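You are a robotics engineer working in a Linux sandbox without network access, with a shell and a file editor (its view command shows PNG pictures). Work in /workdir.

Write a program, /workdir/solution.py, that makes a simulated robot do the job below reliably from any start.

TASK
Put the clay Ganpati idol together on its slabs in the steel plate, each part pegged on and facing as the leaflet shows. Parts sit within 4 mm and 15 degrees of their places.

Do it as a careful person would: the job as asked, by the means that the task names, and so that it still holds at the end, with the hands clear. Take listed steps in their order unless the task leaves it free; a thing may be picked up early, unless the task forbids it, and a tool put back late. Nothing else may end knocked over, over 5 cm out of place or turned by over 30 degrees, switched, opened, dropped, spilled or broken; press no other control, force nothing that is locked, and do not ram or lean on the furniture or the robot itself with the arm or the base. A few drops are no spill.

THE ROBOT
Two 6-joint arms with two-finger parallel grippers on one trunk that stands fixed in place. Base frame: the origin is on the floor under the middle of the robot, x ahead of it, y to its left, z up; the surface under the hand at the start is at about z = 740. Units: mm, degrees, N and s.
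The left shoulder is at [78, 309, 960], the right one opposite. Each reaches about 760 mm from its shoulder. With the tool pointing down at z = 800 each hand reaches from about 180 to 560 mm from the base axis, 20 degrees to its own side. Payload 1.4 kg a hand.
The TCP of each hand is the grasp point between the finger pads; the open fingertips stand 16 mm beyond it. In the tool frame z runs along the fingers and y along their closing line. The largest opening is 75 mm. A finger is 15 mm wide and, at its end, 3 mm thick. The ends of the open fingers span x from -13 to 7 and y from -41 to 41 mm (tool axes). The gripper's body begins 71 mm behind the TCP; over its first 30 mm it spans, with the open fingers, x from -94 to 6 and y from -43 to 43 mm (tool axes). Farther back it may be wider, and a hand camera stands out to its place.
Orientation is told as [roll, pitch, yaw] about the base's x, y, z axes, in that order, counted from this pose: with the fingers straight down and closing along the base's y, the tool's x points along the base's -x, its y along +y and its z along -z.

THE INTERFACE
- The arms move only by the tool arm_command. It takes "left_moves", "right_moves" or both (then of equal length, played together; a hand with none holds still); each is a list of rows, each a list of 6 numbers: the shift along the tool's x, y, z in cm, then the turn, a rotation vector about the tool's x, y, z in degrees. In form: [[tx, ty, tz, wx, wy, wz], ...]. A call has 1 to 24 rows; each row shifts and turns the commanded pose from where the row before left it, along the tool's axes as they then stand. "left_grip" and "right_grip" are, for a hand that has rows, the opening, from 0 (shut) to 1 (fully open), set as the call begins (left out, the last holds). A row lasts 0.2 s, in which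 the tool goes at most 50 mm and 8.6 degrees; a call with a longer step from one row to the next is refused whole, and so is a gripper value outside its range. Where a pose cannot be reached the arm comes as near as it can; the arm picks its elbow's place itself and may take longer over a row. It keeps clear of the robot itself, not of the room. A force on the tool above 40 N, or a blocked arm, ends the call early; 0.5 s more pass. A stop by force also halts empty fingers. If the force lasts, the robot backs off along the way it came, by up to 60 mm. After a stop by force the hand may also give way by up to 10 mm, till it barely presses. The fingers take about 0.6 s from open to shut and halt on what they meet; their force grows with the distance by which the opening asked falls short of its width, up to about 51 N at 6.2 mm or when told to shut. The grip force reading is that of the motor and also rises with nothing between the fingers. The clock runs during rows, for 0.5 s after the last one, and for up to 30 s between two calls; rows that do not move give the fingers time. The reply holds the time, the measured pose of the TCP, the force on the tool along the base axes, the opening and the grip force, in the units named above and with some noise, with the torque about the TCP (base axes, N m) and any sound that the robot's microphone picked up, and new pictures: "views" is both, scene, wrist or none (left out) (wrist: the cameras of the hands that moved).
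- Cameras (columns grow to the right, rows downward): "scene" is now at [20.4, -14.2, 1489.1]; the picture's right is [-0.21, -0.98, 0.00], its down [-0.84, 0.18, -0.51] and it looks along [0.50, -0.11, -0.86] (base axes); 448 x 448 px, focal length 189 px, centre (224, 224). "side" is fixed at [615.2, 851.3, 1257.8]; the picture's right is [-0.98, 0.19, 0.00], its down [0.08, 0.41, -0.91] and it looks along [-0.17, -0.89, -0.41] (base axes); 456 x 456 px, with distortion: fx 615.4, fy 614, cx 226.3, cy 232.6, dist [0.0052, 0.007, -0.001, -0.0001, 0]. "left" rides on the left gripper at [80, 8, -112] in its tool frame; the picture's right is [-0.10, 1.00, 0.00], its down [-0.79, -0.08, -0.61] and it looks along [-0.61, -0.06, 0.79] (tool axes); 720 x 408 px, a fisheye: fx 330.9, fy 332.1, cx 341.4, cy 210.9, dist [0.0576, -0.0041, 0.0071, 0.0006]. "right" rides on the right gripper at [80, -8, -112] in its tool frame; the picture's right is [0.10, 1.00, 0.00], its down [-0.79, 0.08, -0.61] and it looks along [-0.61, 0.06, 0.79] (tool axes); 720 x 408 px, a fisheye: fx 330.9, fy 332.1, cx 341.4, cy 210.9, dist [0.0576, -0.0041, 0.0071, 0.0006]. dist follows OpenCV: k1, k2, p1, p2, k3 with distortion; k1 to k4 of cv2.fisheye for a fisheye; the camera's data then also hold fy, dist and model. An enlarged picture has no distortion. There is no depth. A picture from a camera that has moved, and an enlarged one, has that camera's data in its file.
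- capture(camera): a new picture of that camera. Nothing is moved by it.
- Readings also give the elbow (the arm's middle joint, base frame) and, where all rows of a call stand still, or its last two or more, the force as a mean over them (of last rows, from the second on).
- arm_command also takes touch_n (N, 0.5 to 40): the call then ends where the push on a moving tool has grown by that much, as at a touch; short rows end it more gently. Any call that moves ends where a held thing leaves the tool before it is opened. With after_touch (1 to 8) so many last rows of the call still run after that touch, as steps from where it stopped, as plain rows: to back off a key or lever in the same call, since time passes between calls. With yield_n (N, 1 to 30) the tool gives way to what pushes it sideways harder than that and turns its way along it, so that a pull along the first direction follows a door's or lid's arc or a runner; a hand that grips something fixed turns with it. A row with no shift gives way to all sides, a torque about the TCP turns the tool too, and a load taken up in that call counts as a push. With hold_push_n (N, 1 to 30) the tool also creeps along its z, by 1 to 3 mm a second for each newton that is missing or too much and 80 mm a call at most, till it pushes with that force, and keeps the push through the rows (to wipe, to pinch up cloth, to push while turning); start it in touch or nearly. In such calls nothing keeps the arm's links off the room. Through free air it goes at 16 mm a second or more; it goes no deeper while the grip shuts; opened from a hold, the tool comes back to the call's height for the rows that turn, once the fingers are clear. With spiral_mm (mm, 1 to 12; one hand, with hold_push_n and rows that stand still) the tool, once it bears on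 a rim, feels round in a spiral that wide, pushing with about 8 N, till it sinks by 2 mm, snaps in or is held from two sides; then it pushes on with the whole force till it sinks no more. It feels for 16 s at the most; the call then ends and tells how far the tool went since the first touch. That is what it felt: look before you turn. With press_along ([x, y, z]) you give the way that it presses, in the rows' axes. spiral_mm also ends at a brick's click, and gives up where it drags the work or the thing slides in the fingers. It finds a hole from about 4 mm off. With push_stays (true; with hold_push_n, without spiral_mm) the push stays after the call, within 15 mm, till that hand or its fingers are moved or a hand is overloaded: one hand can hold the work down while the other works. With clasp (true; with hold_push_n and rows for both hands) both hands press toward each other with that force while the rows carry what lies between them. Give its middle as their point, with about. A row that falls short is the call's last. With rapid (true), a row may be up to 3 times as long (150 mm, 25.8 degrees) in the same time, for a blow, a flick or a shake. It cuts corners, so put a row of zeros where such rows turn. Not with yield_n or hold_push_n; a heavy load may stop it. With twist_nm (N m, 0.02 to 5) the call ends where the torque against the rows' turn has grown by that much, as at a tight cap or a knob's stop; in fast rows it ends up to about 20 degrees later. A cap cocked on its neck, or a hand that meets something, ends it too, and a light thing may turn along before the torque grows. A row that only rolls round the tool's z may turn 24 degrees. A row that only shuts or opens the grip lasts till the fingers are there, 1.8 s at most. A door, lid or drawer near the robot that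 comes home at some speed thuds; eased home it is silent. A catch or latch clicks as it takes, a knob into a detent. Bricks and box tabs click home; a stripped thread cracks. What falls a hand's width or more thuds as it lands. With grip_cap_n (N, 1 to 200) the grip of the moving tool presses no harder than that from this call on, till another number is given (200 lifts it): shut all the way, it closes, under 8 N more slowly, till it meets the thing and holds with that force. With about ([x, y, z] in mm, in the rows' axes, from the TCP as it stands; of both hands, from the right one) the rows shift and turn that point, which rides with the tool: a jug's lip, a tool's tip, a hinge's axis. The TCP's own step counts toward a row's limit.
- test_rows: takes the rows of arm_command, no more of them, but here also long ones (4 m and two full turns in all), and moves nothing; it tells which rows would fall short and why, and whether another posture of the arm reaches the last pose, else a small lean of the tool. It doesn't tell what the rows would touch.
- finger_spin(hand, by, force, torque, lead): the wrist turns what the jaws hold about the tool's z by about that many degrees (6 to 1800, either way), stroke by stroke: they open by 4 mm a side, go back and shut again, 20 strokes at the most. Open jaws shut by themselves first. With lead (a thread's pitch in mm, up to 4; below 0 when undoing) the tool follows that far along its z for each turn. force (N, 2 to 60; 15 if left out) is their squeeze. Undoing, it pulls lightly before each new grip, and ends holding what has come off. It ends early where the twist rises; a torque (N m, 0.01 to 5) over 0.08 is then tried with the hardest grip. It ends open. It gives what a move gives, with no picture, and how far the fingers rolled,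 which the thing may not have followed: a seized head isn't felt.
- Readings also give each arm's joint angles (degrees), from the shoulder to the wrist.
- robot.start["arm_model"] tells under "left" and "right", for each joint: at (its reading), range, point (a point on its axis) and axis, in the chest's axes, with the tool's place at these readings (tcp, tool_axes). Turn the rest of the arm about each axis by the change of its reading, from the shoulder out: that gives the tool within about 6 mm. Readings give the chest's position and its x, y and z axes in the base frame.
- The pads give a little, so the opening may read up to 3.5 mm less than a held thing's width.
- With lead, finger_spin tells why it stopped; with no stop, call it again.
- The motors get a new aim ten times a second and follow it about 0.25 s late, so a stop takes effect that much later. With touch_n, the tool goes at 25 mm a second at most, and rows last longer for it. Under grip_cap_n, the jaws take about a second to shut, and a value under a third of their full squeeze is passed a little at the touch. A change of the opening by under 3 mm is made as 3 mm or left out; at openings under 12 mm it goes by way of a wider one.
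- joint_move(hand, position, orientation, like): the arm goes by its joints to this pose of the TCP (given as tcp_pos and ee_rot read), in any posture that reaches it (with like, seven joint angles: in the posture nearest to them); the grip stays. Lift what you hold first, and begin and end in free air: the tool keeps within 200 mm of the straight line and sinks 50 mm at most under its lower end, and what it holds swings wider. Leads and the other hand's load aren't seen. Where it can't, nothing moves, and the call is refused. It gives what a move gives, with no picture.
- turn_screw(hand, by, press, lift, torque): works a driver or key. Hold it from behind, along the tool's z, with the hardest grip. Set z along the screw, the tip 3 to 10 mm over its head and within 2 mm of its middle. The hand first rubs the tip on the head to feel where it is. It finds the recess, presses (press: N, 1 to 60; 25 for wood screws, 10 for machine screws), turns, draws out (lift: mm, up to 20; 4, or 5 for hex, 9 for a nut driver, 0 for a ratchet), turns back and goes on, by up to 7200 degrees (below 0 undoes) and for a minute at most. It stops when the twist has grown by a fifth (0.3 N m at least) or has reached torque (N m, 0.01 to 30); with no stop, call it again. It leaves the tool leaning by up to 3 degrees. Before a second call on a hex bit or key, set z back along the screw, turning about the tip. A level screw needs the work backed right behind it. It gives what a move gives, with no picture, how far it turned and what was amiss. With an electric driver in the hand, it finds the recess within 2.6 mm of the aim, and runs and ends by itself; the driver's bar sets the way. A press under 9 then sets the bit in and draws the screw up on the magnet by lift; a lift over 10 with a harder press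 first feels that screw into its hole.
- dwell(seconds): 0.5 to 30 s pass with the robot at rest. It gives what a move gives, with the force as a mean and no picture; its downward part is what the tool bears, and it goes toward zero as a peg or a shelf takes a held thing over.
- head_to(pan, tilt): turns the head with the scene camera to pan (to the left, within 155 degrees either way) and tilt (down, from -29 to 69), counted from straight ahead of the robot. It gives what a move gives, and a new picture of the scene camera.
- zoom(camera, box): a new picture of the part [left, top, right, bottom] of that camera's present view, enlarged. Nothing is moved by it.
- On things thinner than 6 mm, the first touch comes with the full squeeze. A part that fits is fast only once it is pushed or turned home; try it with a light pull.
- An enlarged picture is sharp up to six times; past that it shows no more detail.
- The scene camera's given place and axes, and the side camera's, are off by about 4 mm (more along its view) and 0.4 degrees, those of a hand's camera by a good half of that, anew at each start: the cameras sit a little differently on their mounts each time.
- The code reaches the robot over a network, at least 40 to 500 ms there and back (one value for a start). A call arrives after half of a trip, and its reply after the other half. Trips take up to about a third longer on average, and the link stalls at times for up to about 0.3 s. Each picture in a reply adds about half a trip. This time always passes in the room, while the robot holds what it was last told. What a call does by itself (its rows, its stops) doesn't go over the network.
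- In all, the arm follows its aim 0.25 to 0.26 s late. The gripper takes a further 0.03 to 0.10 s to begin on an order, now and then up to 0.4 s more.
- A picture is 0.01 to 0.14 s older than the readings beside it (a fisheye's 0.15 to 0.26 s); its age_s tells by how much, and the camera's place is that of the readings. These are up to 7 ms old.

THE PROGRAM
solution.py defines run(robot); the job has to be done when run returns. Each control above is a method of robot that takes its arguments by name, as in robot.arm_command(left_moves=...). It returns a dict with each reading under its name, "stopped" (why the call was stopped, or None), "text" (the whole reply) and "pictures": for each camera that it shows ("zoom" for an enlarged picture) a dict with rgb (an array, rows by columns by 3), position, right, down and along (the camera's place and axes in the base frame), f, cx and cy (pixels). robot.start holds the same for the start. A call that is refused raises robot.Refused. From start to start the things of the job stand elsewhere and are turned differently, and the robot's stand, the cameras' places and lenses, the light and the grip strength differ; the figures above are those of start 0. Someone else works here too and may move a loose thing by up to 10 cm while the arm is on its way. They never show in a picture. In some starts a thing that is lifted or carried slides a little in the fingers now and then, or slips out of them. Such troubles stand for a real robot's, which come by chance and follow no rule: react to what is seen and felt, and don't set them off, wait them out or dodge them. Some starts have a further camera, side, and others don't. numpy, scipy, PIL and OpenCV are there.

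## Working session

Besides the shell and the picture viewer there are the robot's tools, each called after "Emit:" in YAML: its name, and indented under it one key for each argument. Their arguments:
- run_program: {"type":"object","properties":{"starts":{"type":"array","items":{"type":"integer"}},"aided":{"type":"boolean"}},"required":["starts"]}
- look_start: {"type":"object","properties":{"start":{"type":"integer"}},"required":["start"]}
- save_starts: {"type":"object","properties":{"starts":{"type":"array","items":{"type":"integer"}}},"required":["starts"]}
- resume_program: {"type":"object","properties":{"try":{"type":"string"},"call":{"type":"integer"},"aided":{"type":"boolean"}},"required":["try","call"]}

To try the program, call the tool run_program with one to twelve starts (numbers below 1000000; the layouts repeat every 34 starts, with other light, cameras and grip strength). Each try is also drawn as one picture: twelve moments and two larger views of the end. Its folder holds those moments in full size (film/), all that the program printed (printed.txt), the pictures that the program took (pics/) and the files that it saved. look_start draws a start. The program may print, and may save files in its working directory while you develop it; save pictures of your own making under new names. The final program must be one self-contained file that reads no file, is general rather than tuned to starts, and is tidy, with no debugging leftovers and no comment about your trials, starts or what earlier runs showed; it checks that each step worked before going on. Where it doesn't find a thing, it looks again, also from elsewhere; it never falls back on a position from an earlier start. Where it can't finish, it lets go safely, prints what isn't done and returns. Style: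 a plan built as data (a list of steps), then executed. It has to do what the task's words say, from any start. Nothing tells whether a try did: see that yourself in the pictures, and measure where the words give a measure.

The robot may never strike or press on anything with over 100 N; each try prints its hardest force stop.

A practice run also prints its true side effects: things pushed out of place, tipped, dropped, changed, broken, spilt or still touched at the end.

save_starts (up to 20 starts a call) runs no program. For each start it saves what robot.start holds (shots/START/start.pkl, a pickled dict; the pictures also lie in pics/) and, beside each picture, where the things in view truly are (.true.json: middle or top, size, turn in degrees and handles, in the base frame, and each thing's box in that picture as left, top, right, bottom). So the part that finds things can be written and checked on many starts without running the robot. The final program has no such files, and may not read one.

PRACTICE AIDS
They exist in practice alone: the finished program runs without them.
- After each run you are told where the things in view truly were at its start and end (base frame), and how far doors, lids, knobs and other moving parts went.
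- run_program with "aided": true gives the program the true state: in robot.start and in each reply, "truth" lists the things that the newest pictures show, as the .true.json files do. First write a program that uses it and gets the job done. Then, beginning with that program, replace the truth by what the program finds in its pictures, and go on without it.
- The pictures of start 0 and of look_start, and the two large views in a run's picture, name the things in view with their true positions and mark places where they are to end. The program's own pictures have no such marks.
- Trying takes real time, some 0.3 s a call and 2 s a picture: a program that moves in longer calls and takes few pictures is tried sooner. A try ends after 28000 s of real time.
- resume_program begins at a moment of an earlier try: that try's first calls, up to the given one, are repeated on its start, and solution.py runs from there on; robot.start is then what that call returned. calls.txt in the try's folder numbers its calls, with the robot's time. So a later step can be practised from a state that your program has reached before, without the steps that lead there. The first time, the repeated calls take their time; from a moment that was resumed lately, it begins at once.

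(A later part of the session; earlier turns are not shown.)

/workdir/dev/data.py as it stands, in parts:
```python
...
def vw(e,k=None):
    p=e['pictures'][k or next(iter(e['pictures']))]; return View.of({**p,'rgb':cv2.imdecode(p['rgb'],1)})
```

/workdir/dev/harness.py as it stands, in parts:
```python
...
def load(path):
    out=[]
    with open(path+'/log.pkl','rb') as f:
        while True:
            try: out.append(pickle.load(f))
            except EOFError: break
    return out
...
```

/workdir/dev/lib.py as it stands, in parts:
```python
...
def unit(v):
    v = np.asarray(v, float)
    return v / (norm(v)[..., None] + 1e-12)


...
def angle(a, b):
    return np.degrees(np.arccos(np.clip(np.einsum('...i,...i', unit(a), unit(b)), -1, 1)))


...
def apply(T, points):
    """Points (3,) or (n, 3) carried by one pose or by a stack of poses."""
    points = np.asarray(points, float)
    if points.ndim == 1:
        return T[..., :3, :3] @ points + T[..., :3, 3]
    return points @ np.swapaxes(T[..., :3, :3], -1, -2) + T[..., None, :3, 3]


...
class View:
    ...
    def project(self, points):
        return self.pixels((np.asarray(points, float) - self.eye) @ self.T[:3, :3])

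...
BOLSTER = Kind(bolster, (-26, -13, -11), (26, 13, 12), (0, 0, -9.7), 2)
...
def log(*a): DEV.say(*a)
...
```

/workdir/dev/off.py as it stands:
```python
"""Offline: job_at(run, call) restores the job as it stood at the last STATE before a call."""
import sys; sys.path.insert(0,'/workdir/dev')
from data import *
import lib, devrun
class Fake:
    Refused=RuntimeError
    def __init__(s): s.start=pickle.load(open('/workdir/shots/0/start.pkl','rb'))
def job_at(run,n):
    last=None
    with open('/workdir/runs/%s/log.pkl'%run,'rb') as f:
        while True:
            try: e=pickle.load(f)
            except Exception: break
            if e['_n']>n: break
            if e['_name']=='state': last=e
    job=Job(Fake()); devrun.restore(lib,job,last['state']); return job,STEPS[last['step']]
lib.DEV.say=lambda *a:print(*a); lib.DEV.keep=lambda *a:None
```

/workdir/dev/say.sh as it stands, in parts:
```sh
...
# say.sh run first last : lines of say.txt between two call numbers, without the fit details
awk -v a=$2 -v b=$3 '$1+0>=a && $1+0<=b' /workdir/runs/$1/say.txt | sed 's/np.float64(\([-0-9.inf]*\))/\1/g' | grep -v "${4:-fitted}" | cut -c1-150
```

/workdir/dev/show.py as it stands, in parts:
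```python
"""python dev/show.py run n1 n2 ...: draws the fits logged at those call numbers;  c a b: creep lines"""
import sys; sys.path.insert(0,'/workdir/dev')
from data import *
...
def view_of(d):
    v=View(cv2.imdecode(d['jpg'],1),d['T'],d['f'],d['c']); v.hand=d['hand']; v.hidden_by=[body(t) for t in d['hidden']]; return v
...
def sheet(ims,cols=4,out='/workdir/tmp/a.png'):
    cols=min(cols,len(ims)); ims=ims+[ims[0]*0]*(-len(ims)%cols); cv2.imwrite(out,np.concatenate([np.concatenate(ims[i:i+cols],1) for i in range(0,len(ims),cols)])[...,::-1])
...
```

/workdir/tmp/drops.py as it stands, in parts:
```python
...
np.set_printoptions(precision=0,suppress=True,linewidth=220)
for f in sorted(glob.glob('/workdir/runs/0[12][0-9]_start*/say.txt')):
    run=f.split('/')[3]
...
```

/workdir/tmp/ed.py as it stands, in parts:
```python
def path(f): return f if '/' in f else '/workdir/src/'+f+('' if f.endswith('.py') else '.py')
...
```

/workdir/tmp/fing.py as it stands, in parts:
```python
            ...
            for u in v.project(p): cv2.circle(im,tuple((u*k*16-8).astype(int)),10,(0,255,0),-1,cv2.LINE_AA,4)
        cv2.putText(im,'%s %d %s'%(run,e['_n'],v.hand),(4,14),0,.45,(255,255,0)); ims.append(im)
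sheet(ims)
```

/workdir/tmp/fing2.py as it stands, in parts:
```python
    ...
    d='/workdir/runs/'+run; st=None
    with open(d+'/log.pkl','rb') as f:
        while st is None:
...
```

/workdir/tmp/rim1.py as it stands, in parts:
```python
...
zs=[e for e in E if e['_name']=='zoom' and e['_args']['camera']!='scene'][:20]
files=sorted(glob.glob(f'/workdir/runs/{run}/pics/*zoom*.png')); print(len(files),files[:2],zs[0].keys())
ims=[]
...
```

View /workdir/tmp/a.png

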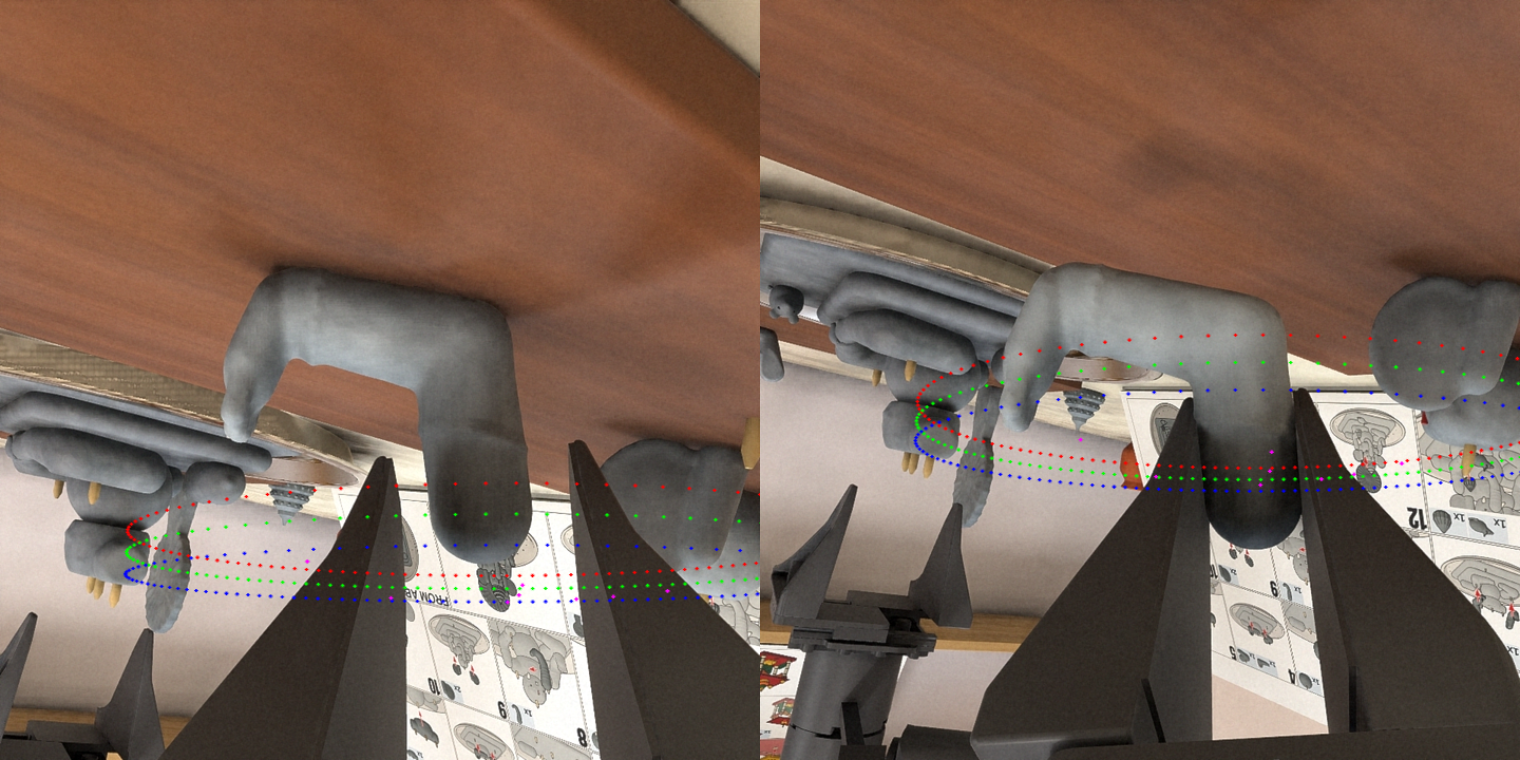

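```bash
cd /workdir && sed -i "s|files=sorted(glob.glob(f'/workdir/runs/{run}/pics/\*zoom\*.png'))|files=sorted(glob.glob(f'/workdir/runs/{run}/pics/*zoom*.png'),key=lambda f:int(f.split('/')[-1].split('_')[0]))|" tmp/rim1.py && python tmp/rim1.py
```

```text
464 ['/workdir/runs/025_start57/pics/012_zoom.png', '/workdir/runs/025_start57/pics/013_zoom.png'] dict_keys(['stopped', '1.72 times; it has an f, cx and cy of its own', '_name', '_args', '_n', 'pictures'])
[31, 33, 33, 34, 37, 40, 40, 40, 42, 45, 47, 53, 56, 64, 65, 67, 68, 72, 73, 80]
```

View /workdir/tmp/a.png

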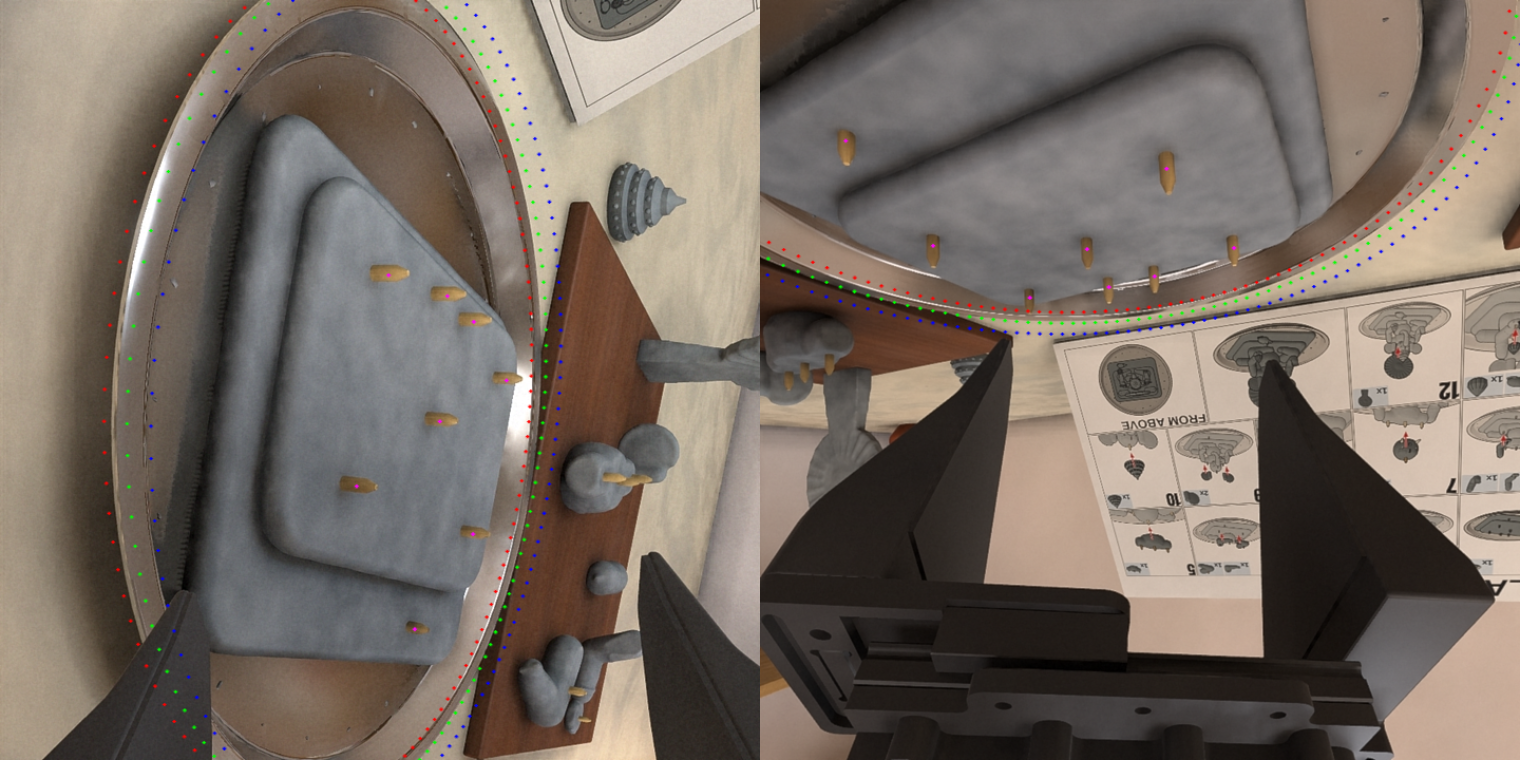

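```bash
cd /workdir && cat > tmp/hole1.py <<'E'
import sys; sys.path.insert(0,'/workdir/dev')
from show import *
import glob,os
ims=[]
for d in sorted(glob.glob('/workdir/runs/0[12][0-9]_start*')):
    if os.path.basename(d)<'017' or not os.path.exists(d+'/log.pkl'): continue
    for e in load(d):
        for s in e.get('shots',[]) if e['_name'] in ('confirm','load','sight') else []:
            for n,(k,T) in s['things'].items():
                if k=='BOLSTER':
                    eye=s['view']['T'][:3,3]; c=-T[:3,2]@unit(eye-T[:3,3])
                    if c>0.3:
                        v=view_of(s['view']); im=cv2.resize(v.rgb,(190,190)); uv=v.project(apply(T,BOLSTER.hole))*190/len(v.rgb)
                        cv2.circle(im,tuple(np.int32(uv)),12,(255,0,0),1); cv2.putText(im,'%s %d %s'%(d[-11:].replace('start',''),e['_n'],e['_name'][:2]),(2,12),0,.4,(255,255,0)); ims.append(im)
print(len(ims)); sheet(ims[::max(1,len(ims)//32)][:32],8)
E
python tmp/hole1.py
```

```text
5
```

View /workdir/tmp/a.png

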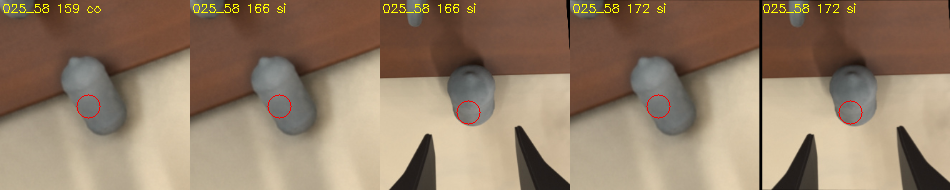

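```bash
cd /workdir && cat > tmp/hole2.py <<'E'
import sys; sys.path.insert(0,'/workdir/dev')
from show import *
ims=[]
for s in (5,9,13):
    E=load('/workdir/runs/010_start%d'%s)
    for i,e in enumerate(E):
        if e['_name']=='mark' and 'show' in str(e)[:200]:
            for f in E[i-2:i+3]:
                if f['_name']=='zoom':
                    im=cv2.resize(vw(f).rgb,(260,260)); cv2.putText(im,str(e.get('tag',e))[:30],(2,12),0,.4,(255,255,0)); ims.append(im); break
    print({e['_name'] for e in E})
print(len(ims)); sheet(ims[:18],6)
E
python tmp/hole2.py
```

```text
Traceback (most recent call last):
  File "/workdir/tmp/hole2.py", line 5, in <module>
    E=load('/workdir/runs/010_start%d'%s)
  File "/workdir/dev/data.py", line 20, in load
    with open(path+'/log.pkl','rb') as f:
         ~~~~^^^^^^^^^^^^^^^^^^^^^^
FileNotFoundError: [Errno 2] No such file or directory: '/workdir/runs/010_start5/log.pkl'
```

```bash
cd /workdir && ls runs/010_start5 runs/010_start5/pics | head; ls tmp/*.pkl | head -60; df -h . | tail -1
```

```text
runs/010_start5:
calls.txt
film.png
printed.txt
say.txt
solution.py
tmp/allcal.pkl
tmp/allg.pkl
tmp/body.pkl
tmp/dz.pkl
tmp/lab_007_0.pkl
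tmp/lab_007_1.pkl
tmp/lab_007_10.pkl
tmp/lab_007_14.pkl
tmp/lab_007_15.pkl
tmp/lab_007_17.pkl
tmp/lab_007_19.pkl
tmp/lab_007_3.pkl
tmp/lab_007_4.pkl
tmp/lab_007_5.pkl
tmp/lab_007_6.pkl
tmp/lab_007_7.pkl
tmp/lab_010_13.pkl
tmp/lab_010_5.pkl
tmp/lab_010_9.pkl
tmp/lab_012_13.pkl
tmp/lab_012_5.pkl
tmp/lab_012_9.pkl
tmp/lab_017_0.pkl
tmp/lab_017_13.pkl
tmp/lab_017_4.pkl
tmp/lab_017_5.pkl
tmp/lab_017_6.pkl
tmp/lab_017_9.pkl
tmp/lying.pkl
tmp/net.pkl
tmp/net1.pkl
tmp/net2.pkl
tmp/obs.pkl
tmp/obs3.pkl
tmp/plans.pkl
tmp/poses_0.pkl
tmp/poses_1.pkl
tmp/poses_10.pkl
tmp/poses_14.pkl
tmp/poses_15.pkl
tmp/poses_17.pkl
tmp/poses_19.pkl
tmp/poses_3.pkl
tmp/poses_4.pkl
tmp/poses_5.pkl
tmp/poses_6.pkl
tmp/poses_7.pkl
tmp/room_0.pkl
tmp/room_1.pkl
tmp/room_10.pkl
tmp/room_11.pkl
tmp/room_12.pkl
tmp/room_14.pkl
tmp/room_15.pkl
tmp/room_16.pkl
tmp/room_17.pkl
tmp/room_19.pkl
tmp/room_2.pkl
tmp/room_3.pkl
tmp/room_4.pkl
/dev/vda        252G  7.5G   74G  10% /ls: cannot access 'runs/010_start5/pics': No such file or directory
```

```bash
cd /workdir && cat > tmp/hole2.py <<'E'
import sys; sys.path.insert(0,'/workdir/dev')
from show import *
ims=[]
for s in (5,9,13):
    D=pickle.load(open('/workdir/tmp/lab_010_%d.pkl'%s,'rb')); print(type(D),len(D),type(D[0]),D[0].keys() if isinstance(D[0],dict) else [getattr(x,'shape',x) for x in D[0]])
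    for d in D:
        im=d['rgb'] if isinstance(d,dict) else d[0]
        if im.ndim==1: im=cv2.imdecode(im,1)
        ims.append(cv2.resize(im,(130,130)))
print(len(ims)); sheet(ims[::max(1,len(ims)//72)][:72],12)
E
python tmp/hole2.py
```

```text
<class 'list'> 60 <class 'dict'> dict_keys(['jpg', 'mask', 'pts', 'w', 'q', 'h', 'weight'])Traceback (most recent call last):
  File "/workdir/tmp/hole2.py", line 7, in <module>
    im=d['rgb'] if isinstance(d,dict) else d[0]
       ~^^^^^^^
KeyError: 'rgb'
```

View /workdir/tmp/a.png

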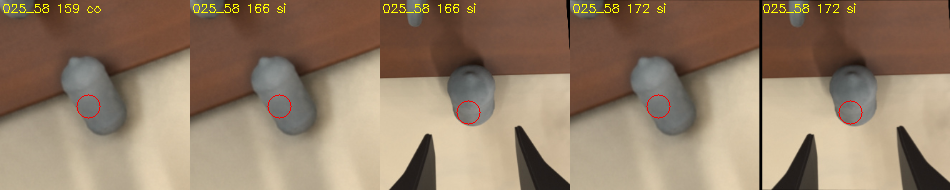

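```bash
cd /workdir && sed -i "s/d\['rgb'\]/d['jpg']/" tmp/hole2.py && python tmp/hole2.py
```

```text
<class 'list'> 60 <class 'dict'> dict_keys(['jpg', 'mask', 'pts', 'w', 'q', 'h', 'weight'])
<class 'list'> 60 <class 'dict'> dict_keys(['jpg', 'mask', 'pts', 'w', 'q', 'h', 'weight'])
<class 'list'> 66 <class 'dict'> dict_keys(['jpg', 'mask', 'pts', 'w', 'q', 'h', 'weight'])
186
```

View /workdir/tmp/a.png

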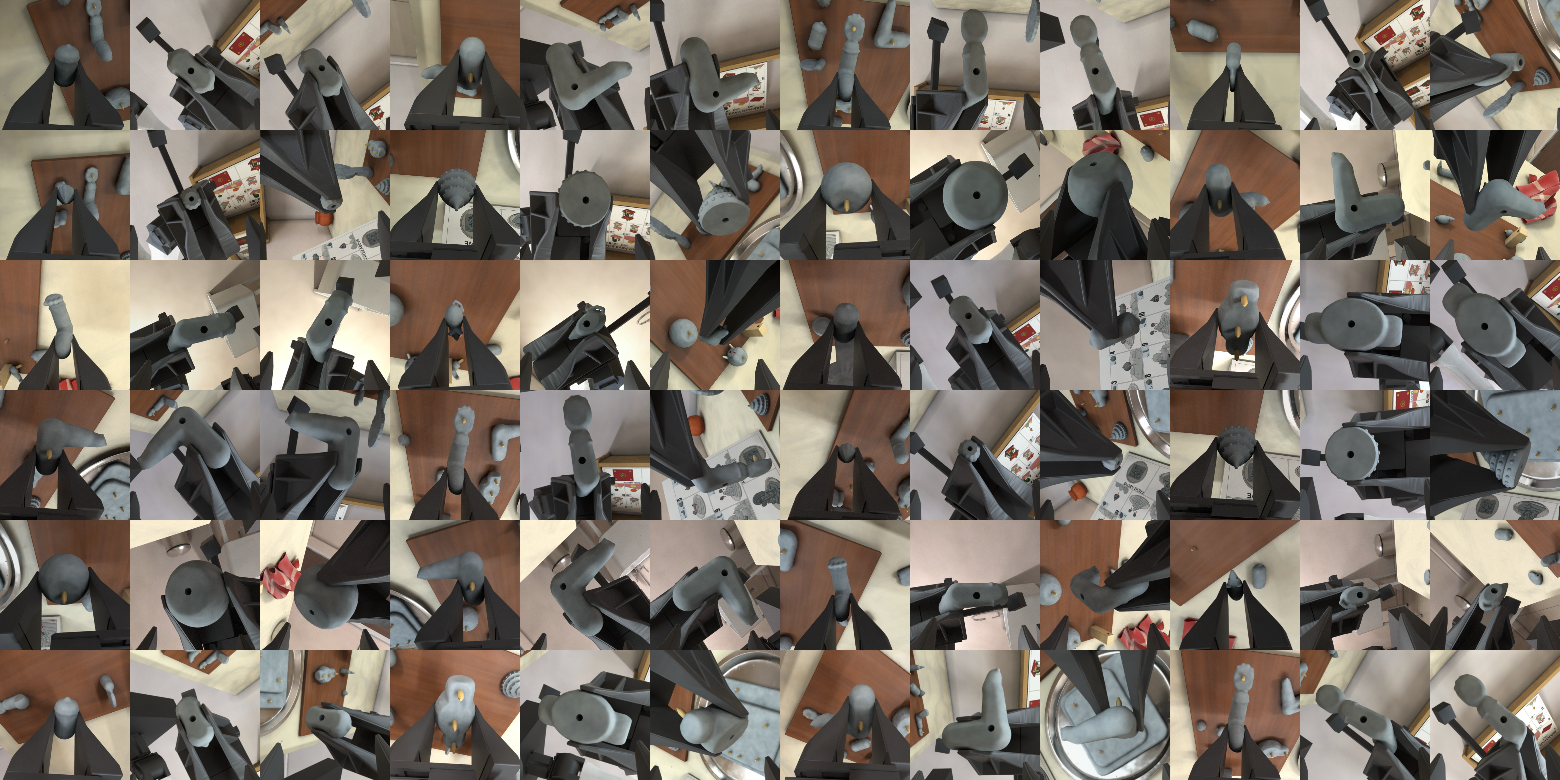

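```bash
cd /workdir && for s in 57 59; do echo == $s; awk '/STATE modak/{f=1} f' runs/025_start$s/say.txt | sed 's/np.float64(\([-0-9.inf]*\))/\1/g' | grep -v "fitted\|sighted\|way True\|STATE\|seen [a-ln-z]\|shares" | cut -c1-130 | head -60; done
```

```text
== 57
1908 t2590 seen modak False 0.94 [-4.1 -6.9 -5.1]
1908 t2590 direct []
1908 t2590 detours left 0 []
1908 t2590 detours right 51 [(39.2, 'rest'), (15.0, 'rest'), (15.1, 'rest'), (20.5, 'pass')]
1908 t2590 PICK modak right 22 33
1930 t2633 gripped 21.8 18.9 16.5 [ 1.7 -3.4  3.9]
1937 t2642 load 14 0.54 [-1.9 -2.1  1. ] [ 3.4 -2.2  0. ] 18.9
1937 t2642 onward [(34.2, 'rest'), (9.5, 'rest'), (9.7, 'rest')]
1953 t2665 load 14 0.68 [-0.  -0.8  0.6] [ 1.2 -0.8  1.4] 18.7
1963 t2683 put down 1.29
1981 t2710 seen modak True 1.0 [-12.5   0.3  -2.9]
1981 t2710 direct []
1981 t2710 detours left 54 [(39.7, 'rest'), (29.1, 'pass')]
1981 t2710 detours right 42 [(39.8, 'rest')]
1981 t2710 PICK modak left 20 19
2002 t2758 gripped 19.9 18.5 16.7 [-0.7  0.8  1.9]
2008 t2765 load 1 1.0 [ 1.6 -0.4  0.8] [-0.  -3.  -1.3] 18.5
2008 t2765 onward [(36.4, 'rest'), (14.4, 'pass')]
2016 t2774 load 1 1.0 [-0.3  0.1 -0.5] [-0.8 -1.7 -0.4] 18.5
2043 t2813 gripped 19.1 22.7 16.0 [ 0.9  0.4 -3.2]
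2051 t2824 TROUBLE modak it has slipped out of the fingers
2070 t2846 seen modak False 0.0 [0. 0. 0.]
2102 t2874 seen modak False 0.82 [-0.  -0.4 -5.2]
2102 t2874 direct []
2102 t2874 detours left 24 [(43.9, 'rest')]
2102 t2874 detours right 14 [(45.3, 'rest')]
2102 t2874 PICK modak left 20 9
2125 t2920 gripped 19.8 18.7 16.3 [ 0.1 -1.   1.2]
2131 t2928 load 1 1.0 [-0.2  1.2  0.5] [-1.2 -1.5  1.9] 18.7
2131 t2928 onward [(38.5, 'rest')]
2137 t2935 load 1 1.0 [-1.6 -0.7 -0.6] [ 1.2 -0.6  0.2] 18.7
2148 t2953 put down 0.19
2170 t2984 seen modak True 0.99 [0.8 3.4 1.9]
2170 t2984 direct []
2170 t2984 detours left 44 [(43.4, 'rest')]
2170 t2984 detours right 33 [(43.4, 'rest')]
2170 t2984 PICK modak left 20 2
2199 t3036 gripped 19.5 18.3 16.9 [-0.8  0.1 -2. ]
2205 t3043 load 1 1.0 [-1.3  0.9 -0.2] [-0.5  2.4 -0.7] 18.3
2205 t3043 onward [(40.5, 'rest')]
2211 t3051 load 1 0.82 [-2.4 -0.1 -0.3] [ 0.2 -0.8 -0.1] 18.3
2222 t3069 put down 1.54
2242 t3098 seen modak True 0.99 [2.9 5.  2.1]
2242 t3098 direct []
2242 t3098 detours left 35 [(45.8, 'rest'), (41.6, 'pass')]
2242 t3098 detours right 40 [(46.6, 'rest')]
2242 t3098 PICK modak left 21 14
2279 t3162 gripped 20.7 19.5 17.1 [-0.1 -2.5 -2.2]
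2285 t3169 load 1 0.91 [-2.   1.3  0.4] [-2.9 -0.8  0.6] 19.5
2285 t3169 onward [(42.7, 'rest')]
2291 t3177 load 1 0.97 [-1.5 -0.6  0.1] [-1.1  0.7  1.3] 19.5
2301 t3194 put down 2.66
2321 t3222 seen modak True 0.91 [ 7.1 -0.2  1.9]
2321 t3222 direct []
2321 t3222 detours left 17 [(48.6, 'rest'), (33.2, 'pass')]
2321 t3222 detours right 27 [(48.7, 'rest'), (35.3, 'pass')]
2321 t3222 PICK modak left 20 19
2356 t3291 TROUBLE modak the fingers met something on their way
2373 t3314 seen modak True 0.79 [ 0.4  2.5 -1.2]
2373 t3314 direct []
== 59
1745 t2957 seen modak False 0.91 [-2.1 -1.2  2.3]
1745 t2957 direct []
1745 t2957 detours left 0 []
1745 t2957 detours right 22 [(38.7, 'rest')]
1745 t2957 PICK modak right 19 20
1773 t3011 gripped 19.1 17.6 15.9 [0.1 1.2 1.2]
1782 t3025 load 1 1.0 [-2.2  1.6 -1.6] [-2.7  1.4 -0.5] 17.6
1782 t3025 onward [(33.6, 'rest')]
1799 t3054 load 1 1.0 [ 1.  -2.   0.8] [ 3.6  4.3 -0.5] 17.6
1810 t3077 put down -0.03
1833 t3114 seen modak True 0.99 [-3.7 -1.8 -0.7]
1833 t3114 direct []
1833 t3114 detours left 53 [(37.5, 'rest'), (25.2, 'pass')]
1833 t3114 detours right 70 [(38.1, 'rest')]
1833 t3114 PICK modak left 21 2
1842 t3136 TROUBLE modak the fingers met something on their way
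1853 t3152 seen modak True 1.0 [ 0.1 -0.8 -1.4]
1853 t3152 direct []
1853 t3152 detours left 57 [(39.4, 'rest')]
1853 t3152 detours right 69 [(39.9, 'rest')]
1853 t3152 PICK modak left 19 3
1860 t3173 TROUBLE modak the fingers met something on their way
1871 t3187 seen modak True 1.0 [0.2 1.3 0.6]
1871 t3187 direct []
1871 t3187 detours left 53 [(41.7, 'rest')]
1871 t3187 detours right 67 [(41.7, 'rest')]
1871 t3187 PICK modak right 19 24
1900 t3245 gripped 19.1 17.9 16.1 [ 2.8 -0.4  0.6]
1909 t3264 load 1 0.99 [ 2.4 -0.4 -0.8] [0.8 1.  3.3] 17.9
1909 t3264 onward [(39.0, 'rest')]
1917 t3275 load 1 1.0 [ 0.5  1.  -0.7] [-1.  -0.3  1.9] 17.9
1928 t3298 put down -1.08
1949 t3334 seen modak True 1.0 [-3.5 -1.6 -1.7]
1949 t3334 direct []
1949 t3334 detours left 72 [(44.4, 'rest'), (31.6, 'pass')]
1949 t3334 detours right 53 [(44.5, 'rest'), (34.1, 'pass')]
1949 t3334 PICK modak left 21 22
1958 t3363 TROUBLE modak the fingers met something on their way
1970 t3378 seen modak True 0.95 [ 0.2 -1.  -0.8]
1970 t3378 direct []
1970 t3378 detours left 58 [(47.0, 'rest'), (35.7, 'pass')]
1970 t3378 detours right 41 [(47.1, 'rest'), (37.1, 'pass')]
1970 t3378 PICK modak left 20 21
1980 t3410 TROUBLE modak the fingers met something on their way
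1991 t3425 seen modak True 0.97 [ 0.3 -0.2 -0.1]
1991 t3425 direct []
1991 t3425 detours left 72 [(48.6, 'rest'), (32.6, 'pass')]
1991 t3425 detours right 60 [(49.4, 'rest'), (37.3, 'pass')]
1991 t3425 PICK modak left 19 3
2000 t3457 TROUBLE modak the fingers met something on their way
2011 t3472 seen modak True 0.96 [ 0.2  0.2 -0.7]
2011 t3472 direct []
2011 t3472 detours left 64 [(49.9, 'rest'), (39.4, 'pass')]
2011 t3472 detours right 50 [(51.0, 'rest'), (45.6, 'pass')]
2011 t3472 PICK modak left 19 13
2018 t3502 TROUBLE modak the fingers met something on their way
2031 t3521 direct [(9.2, 'right')]
2031 t3521 detours left 0 []
2031 t3521 detours right 56 [(40.6, 'rest'), (17.4, 'rest'), (12.7, 'rest'), (50.9, 'pass')]
2031 t3521 PICK halo right 10 24
```

```bash
cd /workdir && cat > tmp/md1.py <<'E'
import sys; sys.path.insert(0,'/workdir/dev')
from show import *
import glob,os
for d in sorted(glob.glob('/workdir/runs/02[0235]_start*')):
    if not os.path.exists(d+'/log.pkl'): continue
    out=[]
    for e in load(d):
        for s in e.get('shots',[])[-1:] if e['_name'] in ('confirm',) else []:
            for n,(k,T) in s['things'].items():
                if k=='MODAK': out.append('%d:%d°(%d,%d,%d)'%(e['_n'],angle(T[:3,2],Z),*T[:3,3]))
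    if out: print(os.path.basename(d),*out[:7])
E
python tmp/md1.py
```

```text
020_start35 1895:0°(331,-572,760) 3038:0°(538,-127,762) 3080:115°(268,251,750) 3088:0°(268,247,748)
020_start36 981:0°(367,-522,764) 1166:0°(366,-522,764) 1200:0°(367,-522,763) 1612:0°(366,-522,764)
020_start37 1101:0°(345,-668,765) 1838:0°(344,-669,765)
020_start42 256:0°(439,-509,761) 1009:0°(438,-509,763) 1834:0°(438,-509,763)
020_start44 928:27°(233,-624,754) 1866:20°(233,-624,754) 2087:0°(478,-316,769) 2250:0°(188,-340,749) 2269:130°(159,-350,744) 2378:0°(316,82,762) 2518:0°(314,83,762)
020_start48 1206:0°(275,-597,765) 1502:0°(275,-597,765) 2227:0°(275,-597,766)
020_start49 505:0°(371,-528,751)
020_start51 257:0°(466,-549,763) 916:0°(467,-550,763) 1475:0°(466,-551,763) 1694:0°(466,-550,764)
022_start102 342:0°(366,-614,764) 1246:0°(366,-613,766) 2139:0°(366,-613,766) 2185:0°(365,-613,766) 2250:0°(366,-614,766) 2732:0°(365,-614,766)
022_start103 1677:0°(334,-583,752)
022_start105 1202:0°(343,-668,767) 2274:0°(336,-681,765)
022_start108 1019:0°(259,-527,763) 1825:0°(259,-528,764)
022_start110 278:0°(439,-510,761) 1016:0°(439,-509,761) 1862:0°(438,-509,762)
022_start112 949:45°(229,-623,752) 1631:57°(228,-623,752) 1663:58°(229,-623,751)
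022_start113 1916:0°(294,-687,753)
022_start116 880:0°(563,212,759) 1045:0°(276,-598,767) 1126:92°(587,185,743) 1346:0°(564,212,758) 1346:0°(564,212,758) 1354:0°(558,209,766) 1392:0°(563,213,760)
022_start117 675:0°(373,-528,750) 2153:0°(372,-529,752)
022_start120 1442:0°(267,-619,765) 2259:0°(267,-619,766)
025_start54 1007:0°(277,-535,763) 1671:0°(276,-534,764)
025_start56 271:0°(470,-557,761) 1035:0°(587,135,754) 1468:0°(470,-556,760) 1893:0°(470,-557,759)
025_start57 1908:86°(536,-545,747) 1981:113°(336,58,746) 2070:0°(350,217,763) 2102:117°(371,78,746) 2170:117°(287,-6,749) 2242:117°(290,-6,749) 2321:118°(297,-12,749)
025_start58 2873:0°(356,-570,764)
025_start59 1745:115°(335,-712,750) 1833:117°(342,25,759) 1853:115°(342,24,757) 1871:114°(342,26,758) 1949:116°(401,20,758) 1970:118°(401,20,757) 1991:120°(401,20,757)
025_start60 956:0°(382,-552,762) 1914:0°(381,-553,763)
025_start62 1734:0°(264,-469,763)
025_start63 1932:113°(427,-646,749) 2192:112°(426,-647,750) 2271:116°(362,11,760) 2331:113°(437,71,756) 2396:113°(436,135,756)
```

```bash
cd /workdir && cat tmp/p1.py tmp/ed.py; sed -n 1,122p src/10_geometry.py | grep -n "^def \|^class " ; grep -n -A8 "^def turned" src/10_geometry.py
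```

```text
"""p1.py run:call[:kind] ... first_grasp at a logged state"""
import sys,time,os; sys.path.insert(0,'/workdir/dev')
from off import *
np.set_printoptions(precision=1,suppress=True,linewidth=200)
L=[]; lib.DEV.say=lambda *a:L.append(' '.join(map(str,a)).replace('np.float64','').replace("'",'').replace('(','').replace(')',''))
for a in sys.argv[1:]:
    run,n,*k=a.split(':'); job,st=job_at(run,int(n)); room=job.room; A=job.rig.arms
    if k: st=STEPS[k[0]]
    p=max([p for p in room.loose if p.kind is st.kind],key=lambda p:p.share); p.sure=True
    for rep in range(1):
        L.clear(); t=time.process_time(); P=Planner(A,room,st,p,[],bool(os.environ.get("DARE"))); f=P.first_grasp()
        if f: G=inv(f[1]); T=P.lying@G; o='%s pad %s z %s y %s w%.0f'%(f[0].hand,apply(G,PINCH),T[:3,2],T[:3,1],f[2])
        else: h=P.hindrance(); o='NONE, hindrance %s'%(h and h[0].kind.shape.__name__)
        print(a,p.centre.round(),'%.0fs'%(time.process_time()-t),o,'|',' '.join(l for l in L if '[]' not in l),flush=True)
def path(f): return f if '/' in f else '/workdir/src/'+f+('' if f.endswith('.py') else '.py')
def sub(f,a,b,n=1):
    p=path(f); s=open(p).read(); assert s.count(a)>=1,(f,a[:60]); assert n!=1 or s.count(a)==1,('many',f,a[:60]); open(p,'w').write(s.replace(a,b))
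def cut(f,a,b,new):
    """replaces from a up to (not including) b; b None = end"""
    p=path(f); s=open(p).read(); i=s.index(a); j=len(s) if b is None else s.index(b,i+1); open(p,'w').write(s[:i]+new+s[j:])
28:class Trouble(Exception):
32:class OutOfReach(Trouble):
36:class Upset(Trouble):
40:class Lost(Trouble):
46:def norm(v):
50:def unit(v):
55:def turn(vector):
61:def rot(axis, degrees):
65:def rotvec(R):
69:def angle(a, b):
73:def pose(R=np.eye(3), p=(0, 0, 0)):
80:def inv(T):
85:def apply(T, points):
93:def shifted(T, by):
97:def turned(T, vector, pivot):
101:def nudge(x):
106:def frame(z, x):
113:def bearing(azimuth, elevation):
118:def between(A, B, share):
97:def turned(T, vector, pivot):
98-    return pose(turn(vector), pivot) @ shifted(T, -pivot)
99-
100-
101-def nudge(x):
102-    """The pose of a small turn x[:3] (degrees) and a shift x[3:]."""
103-    return pose(turn(x[..., :3]), x[..., 3:6])
104-
105-
```

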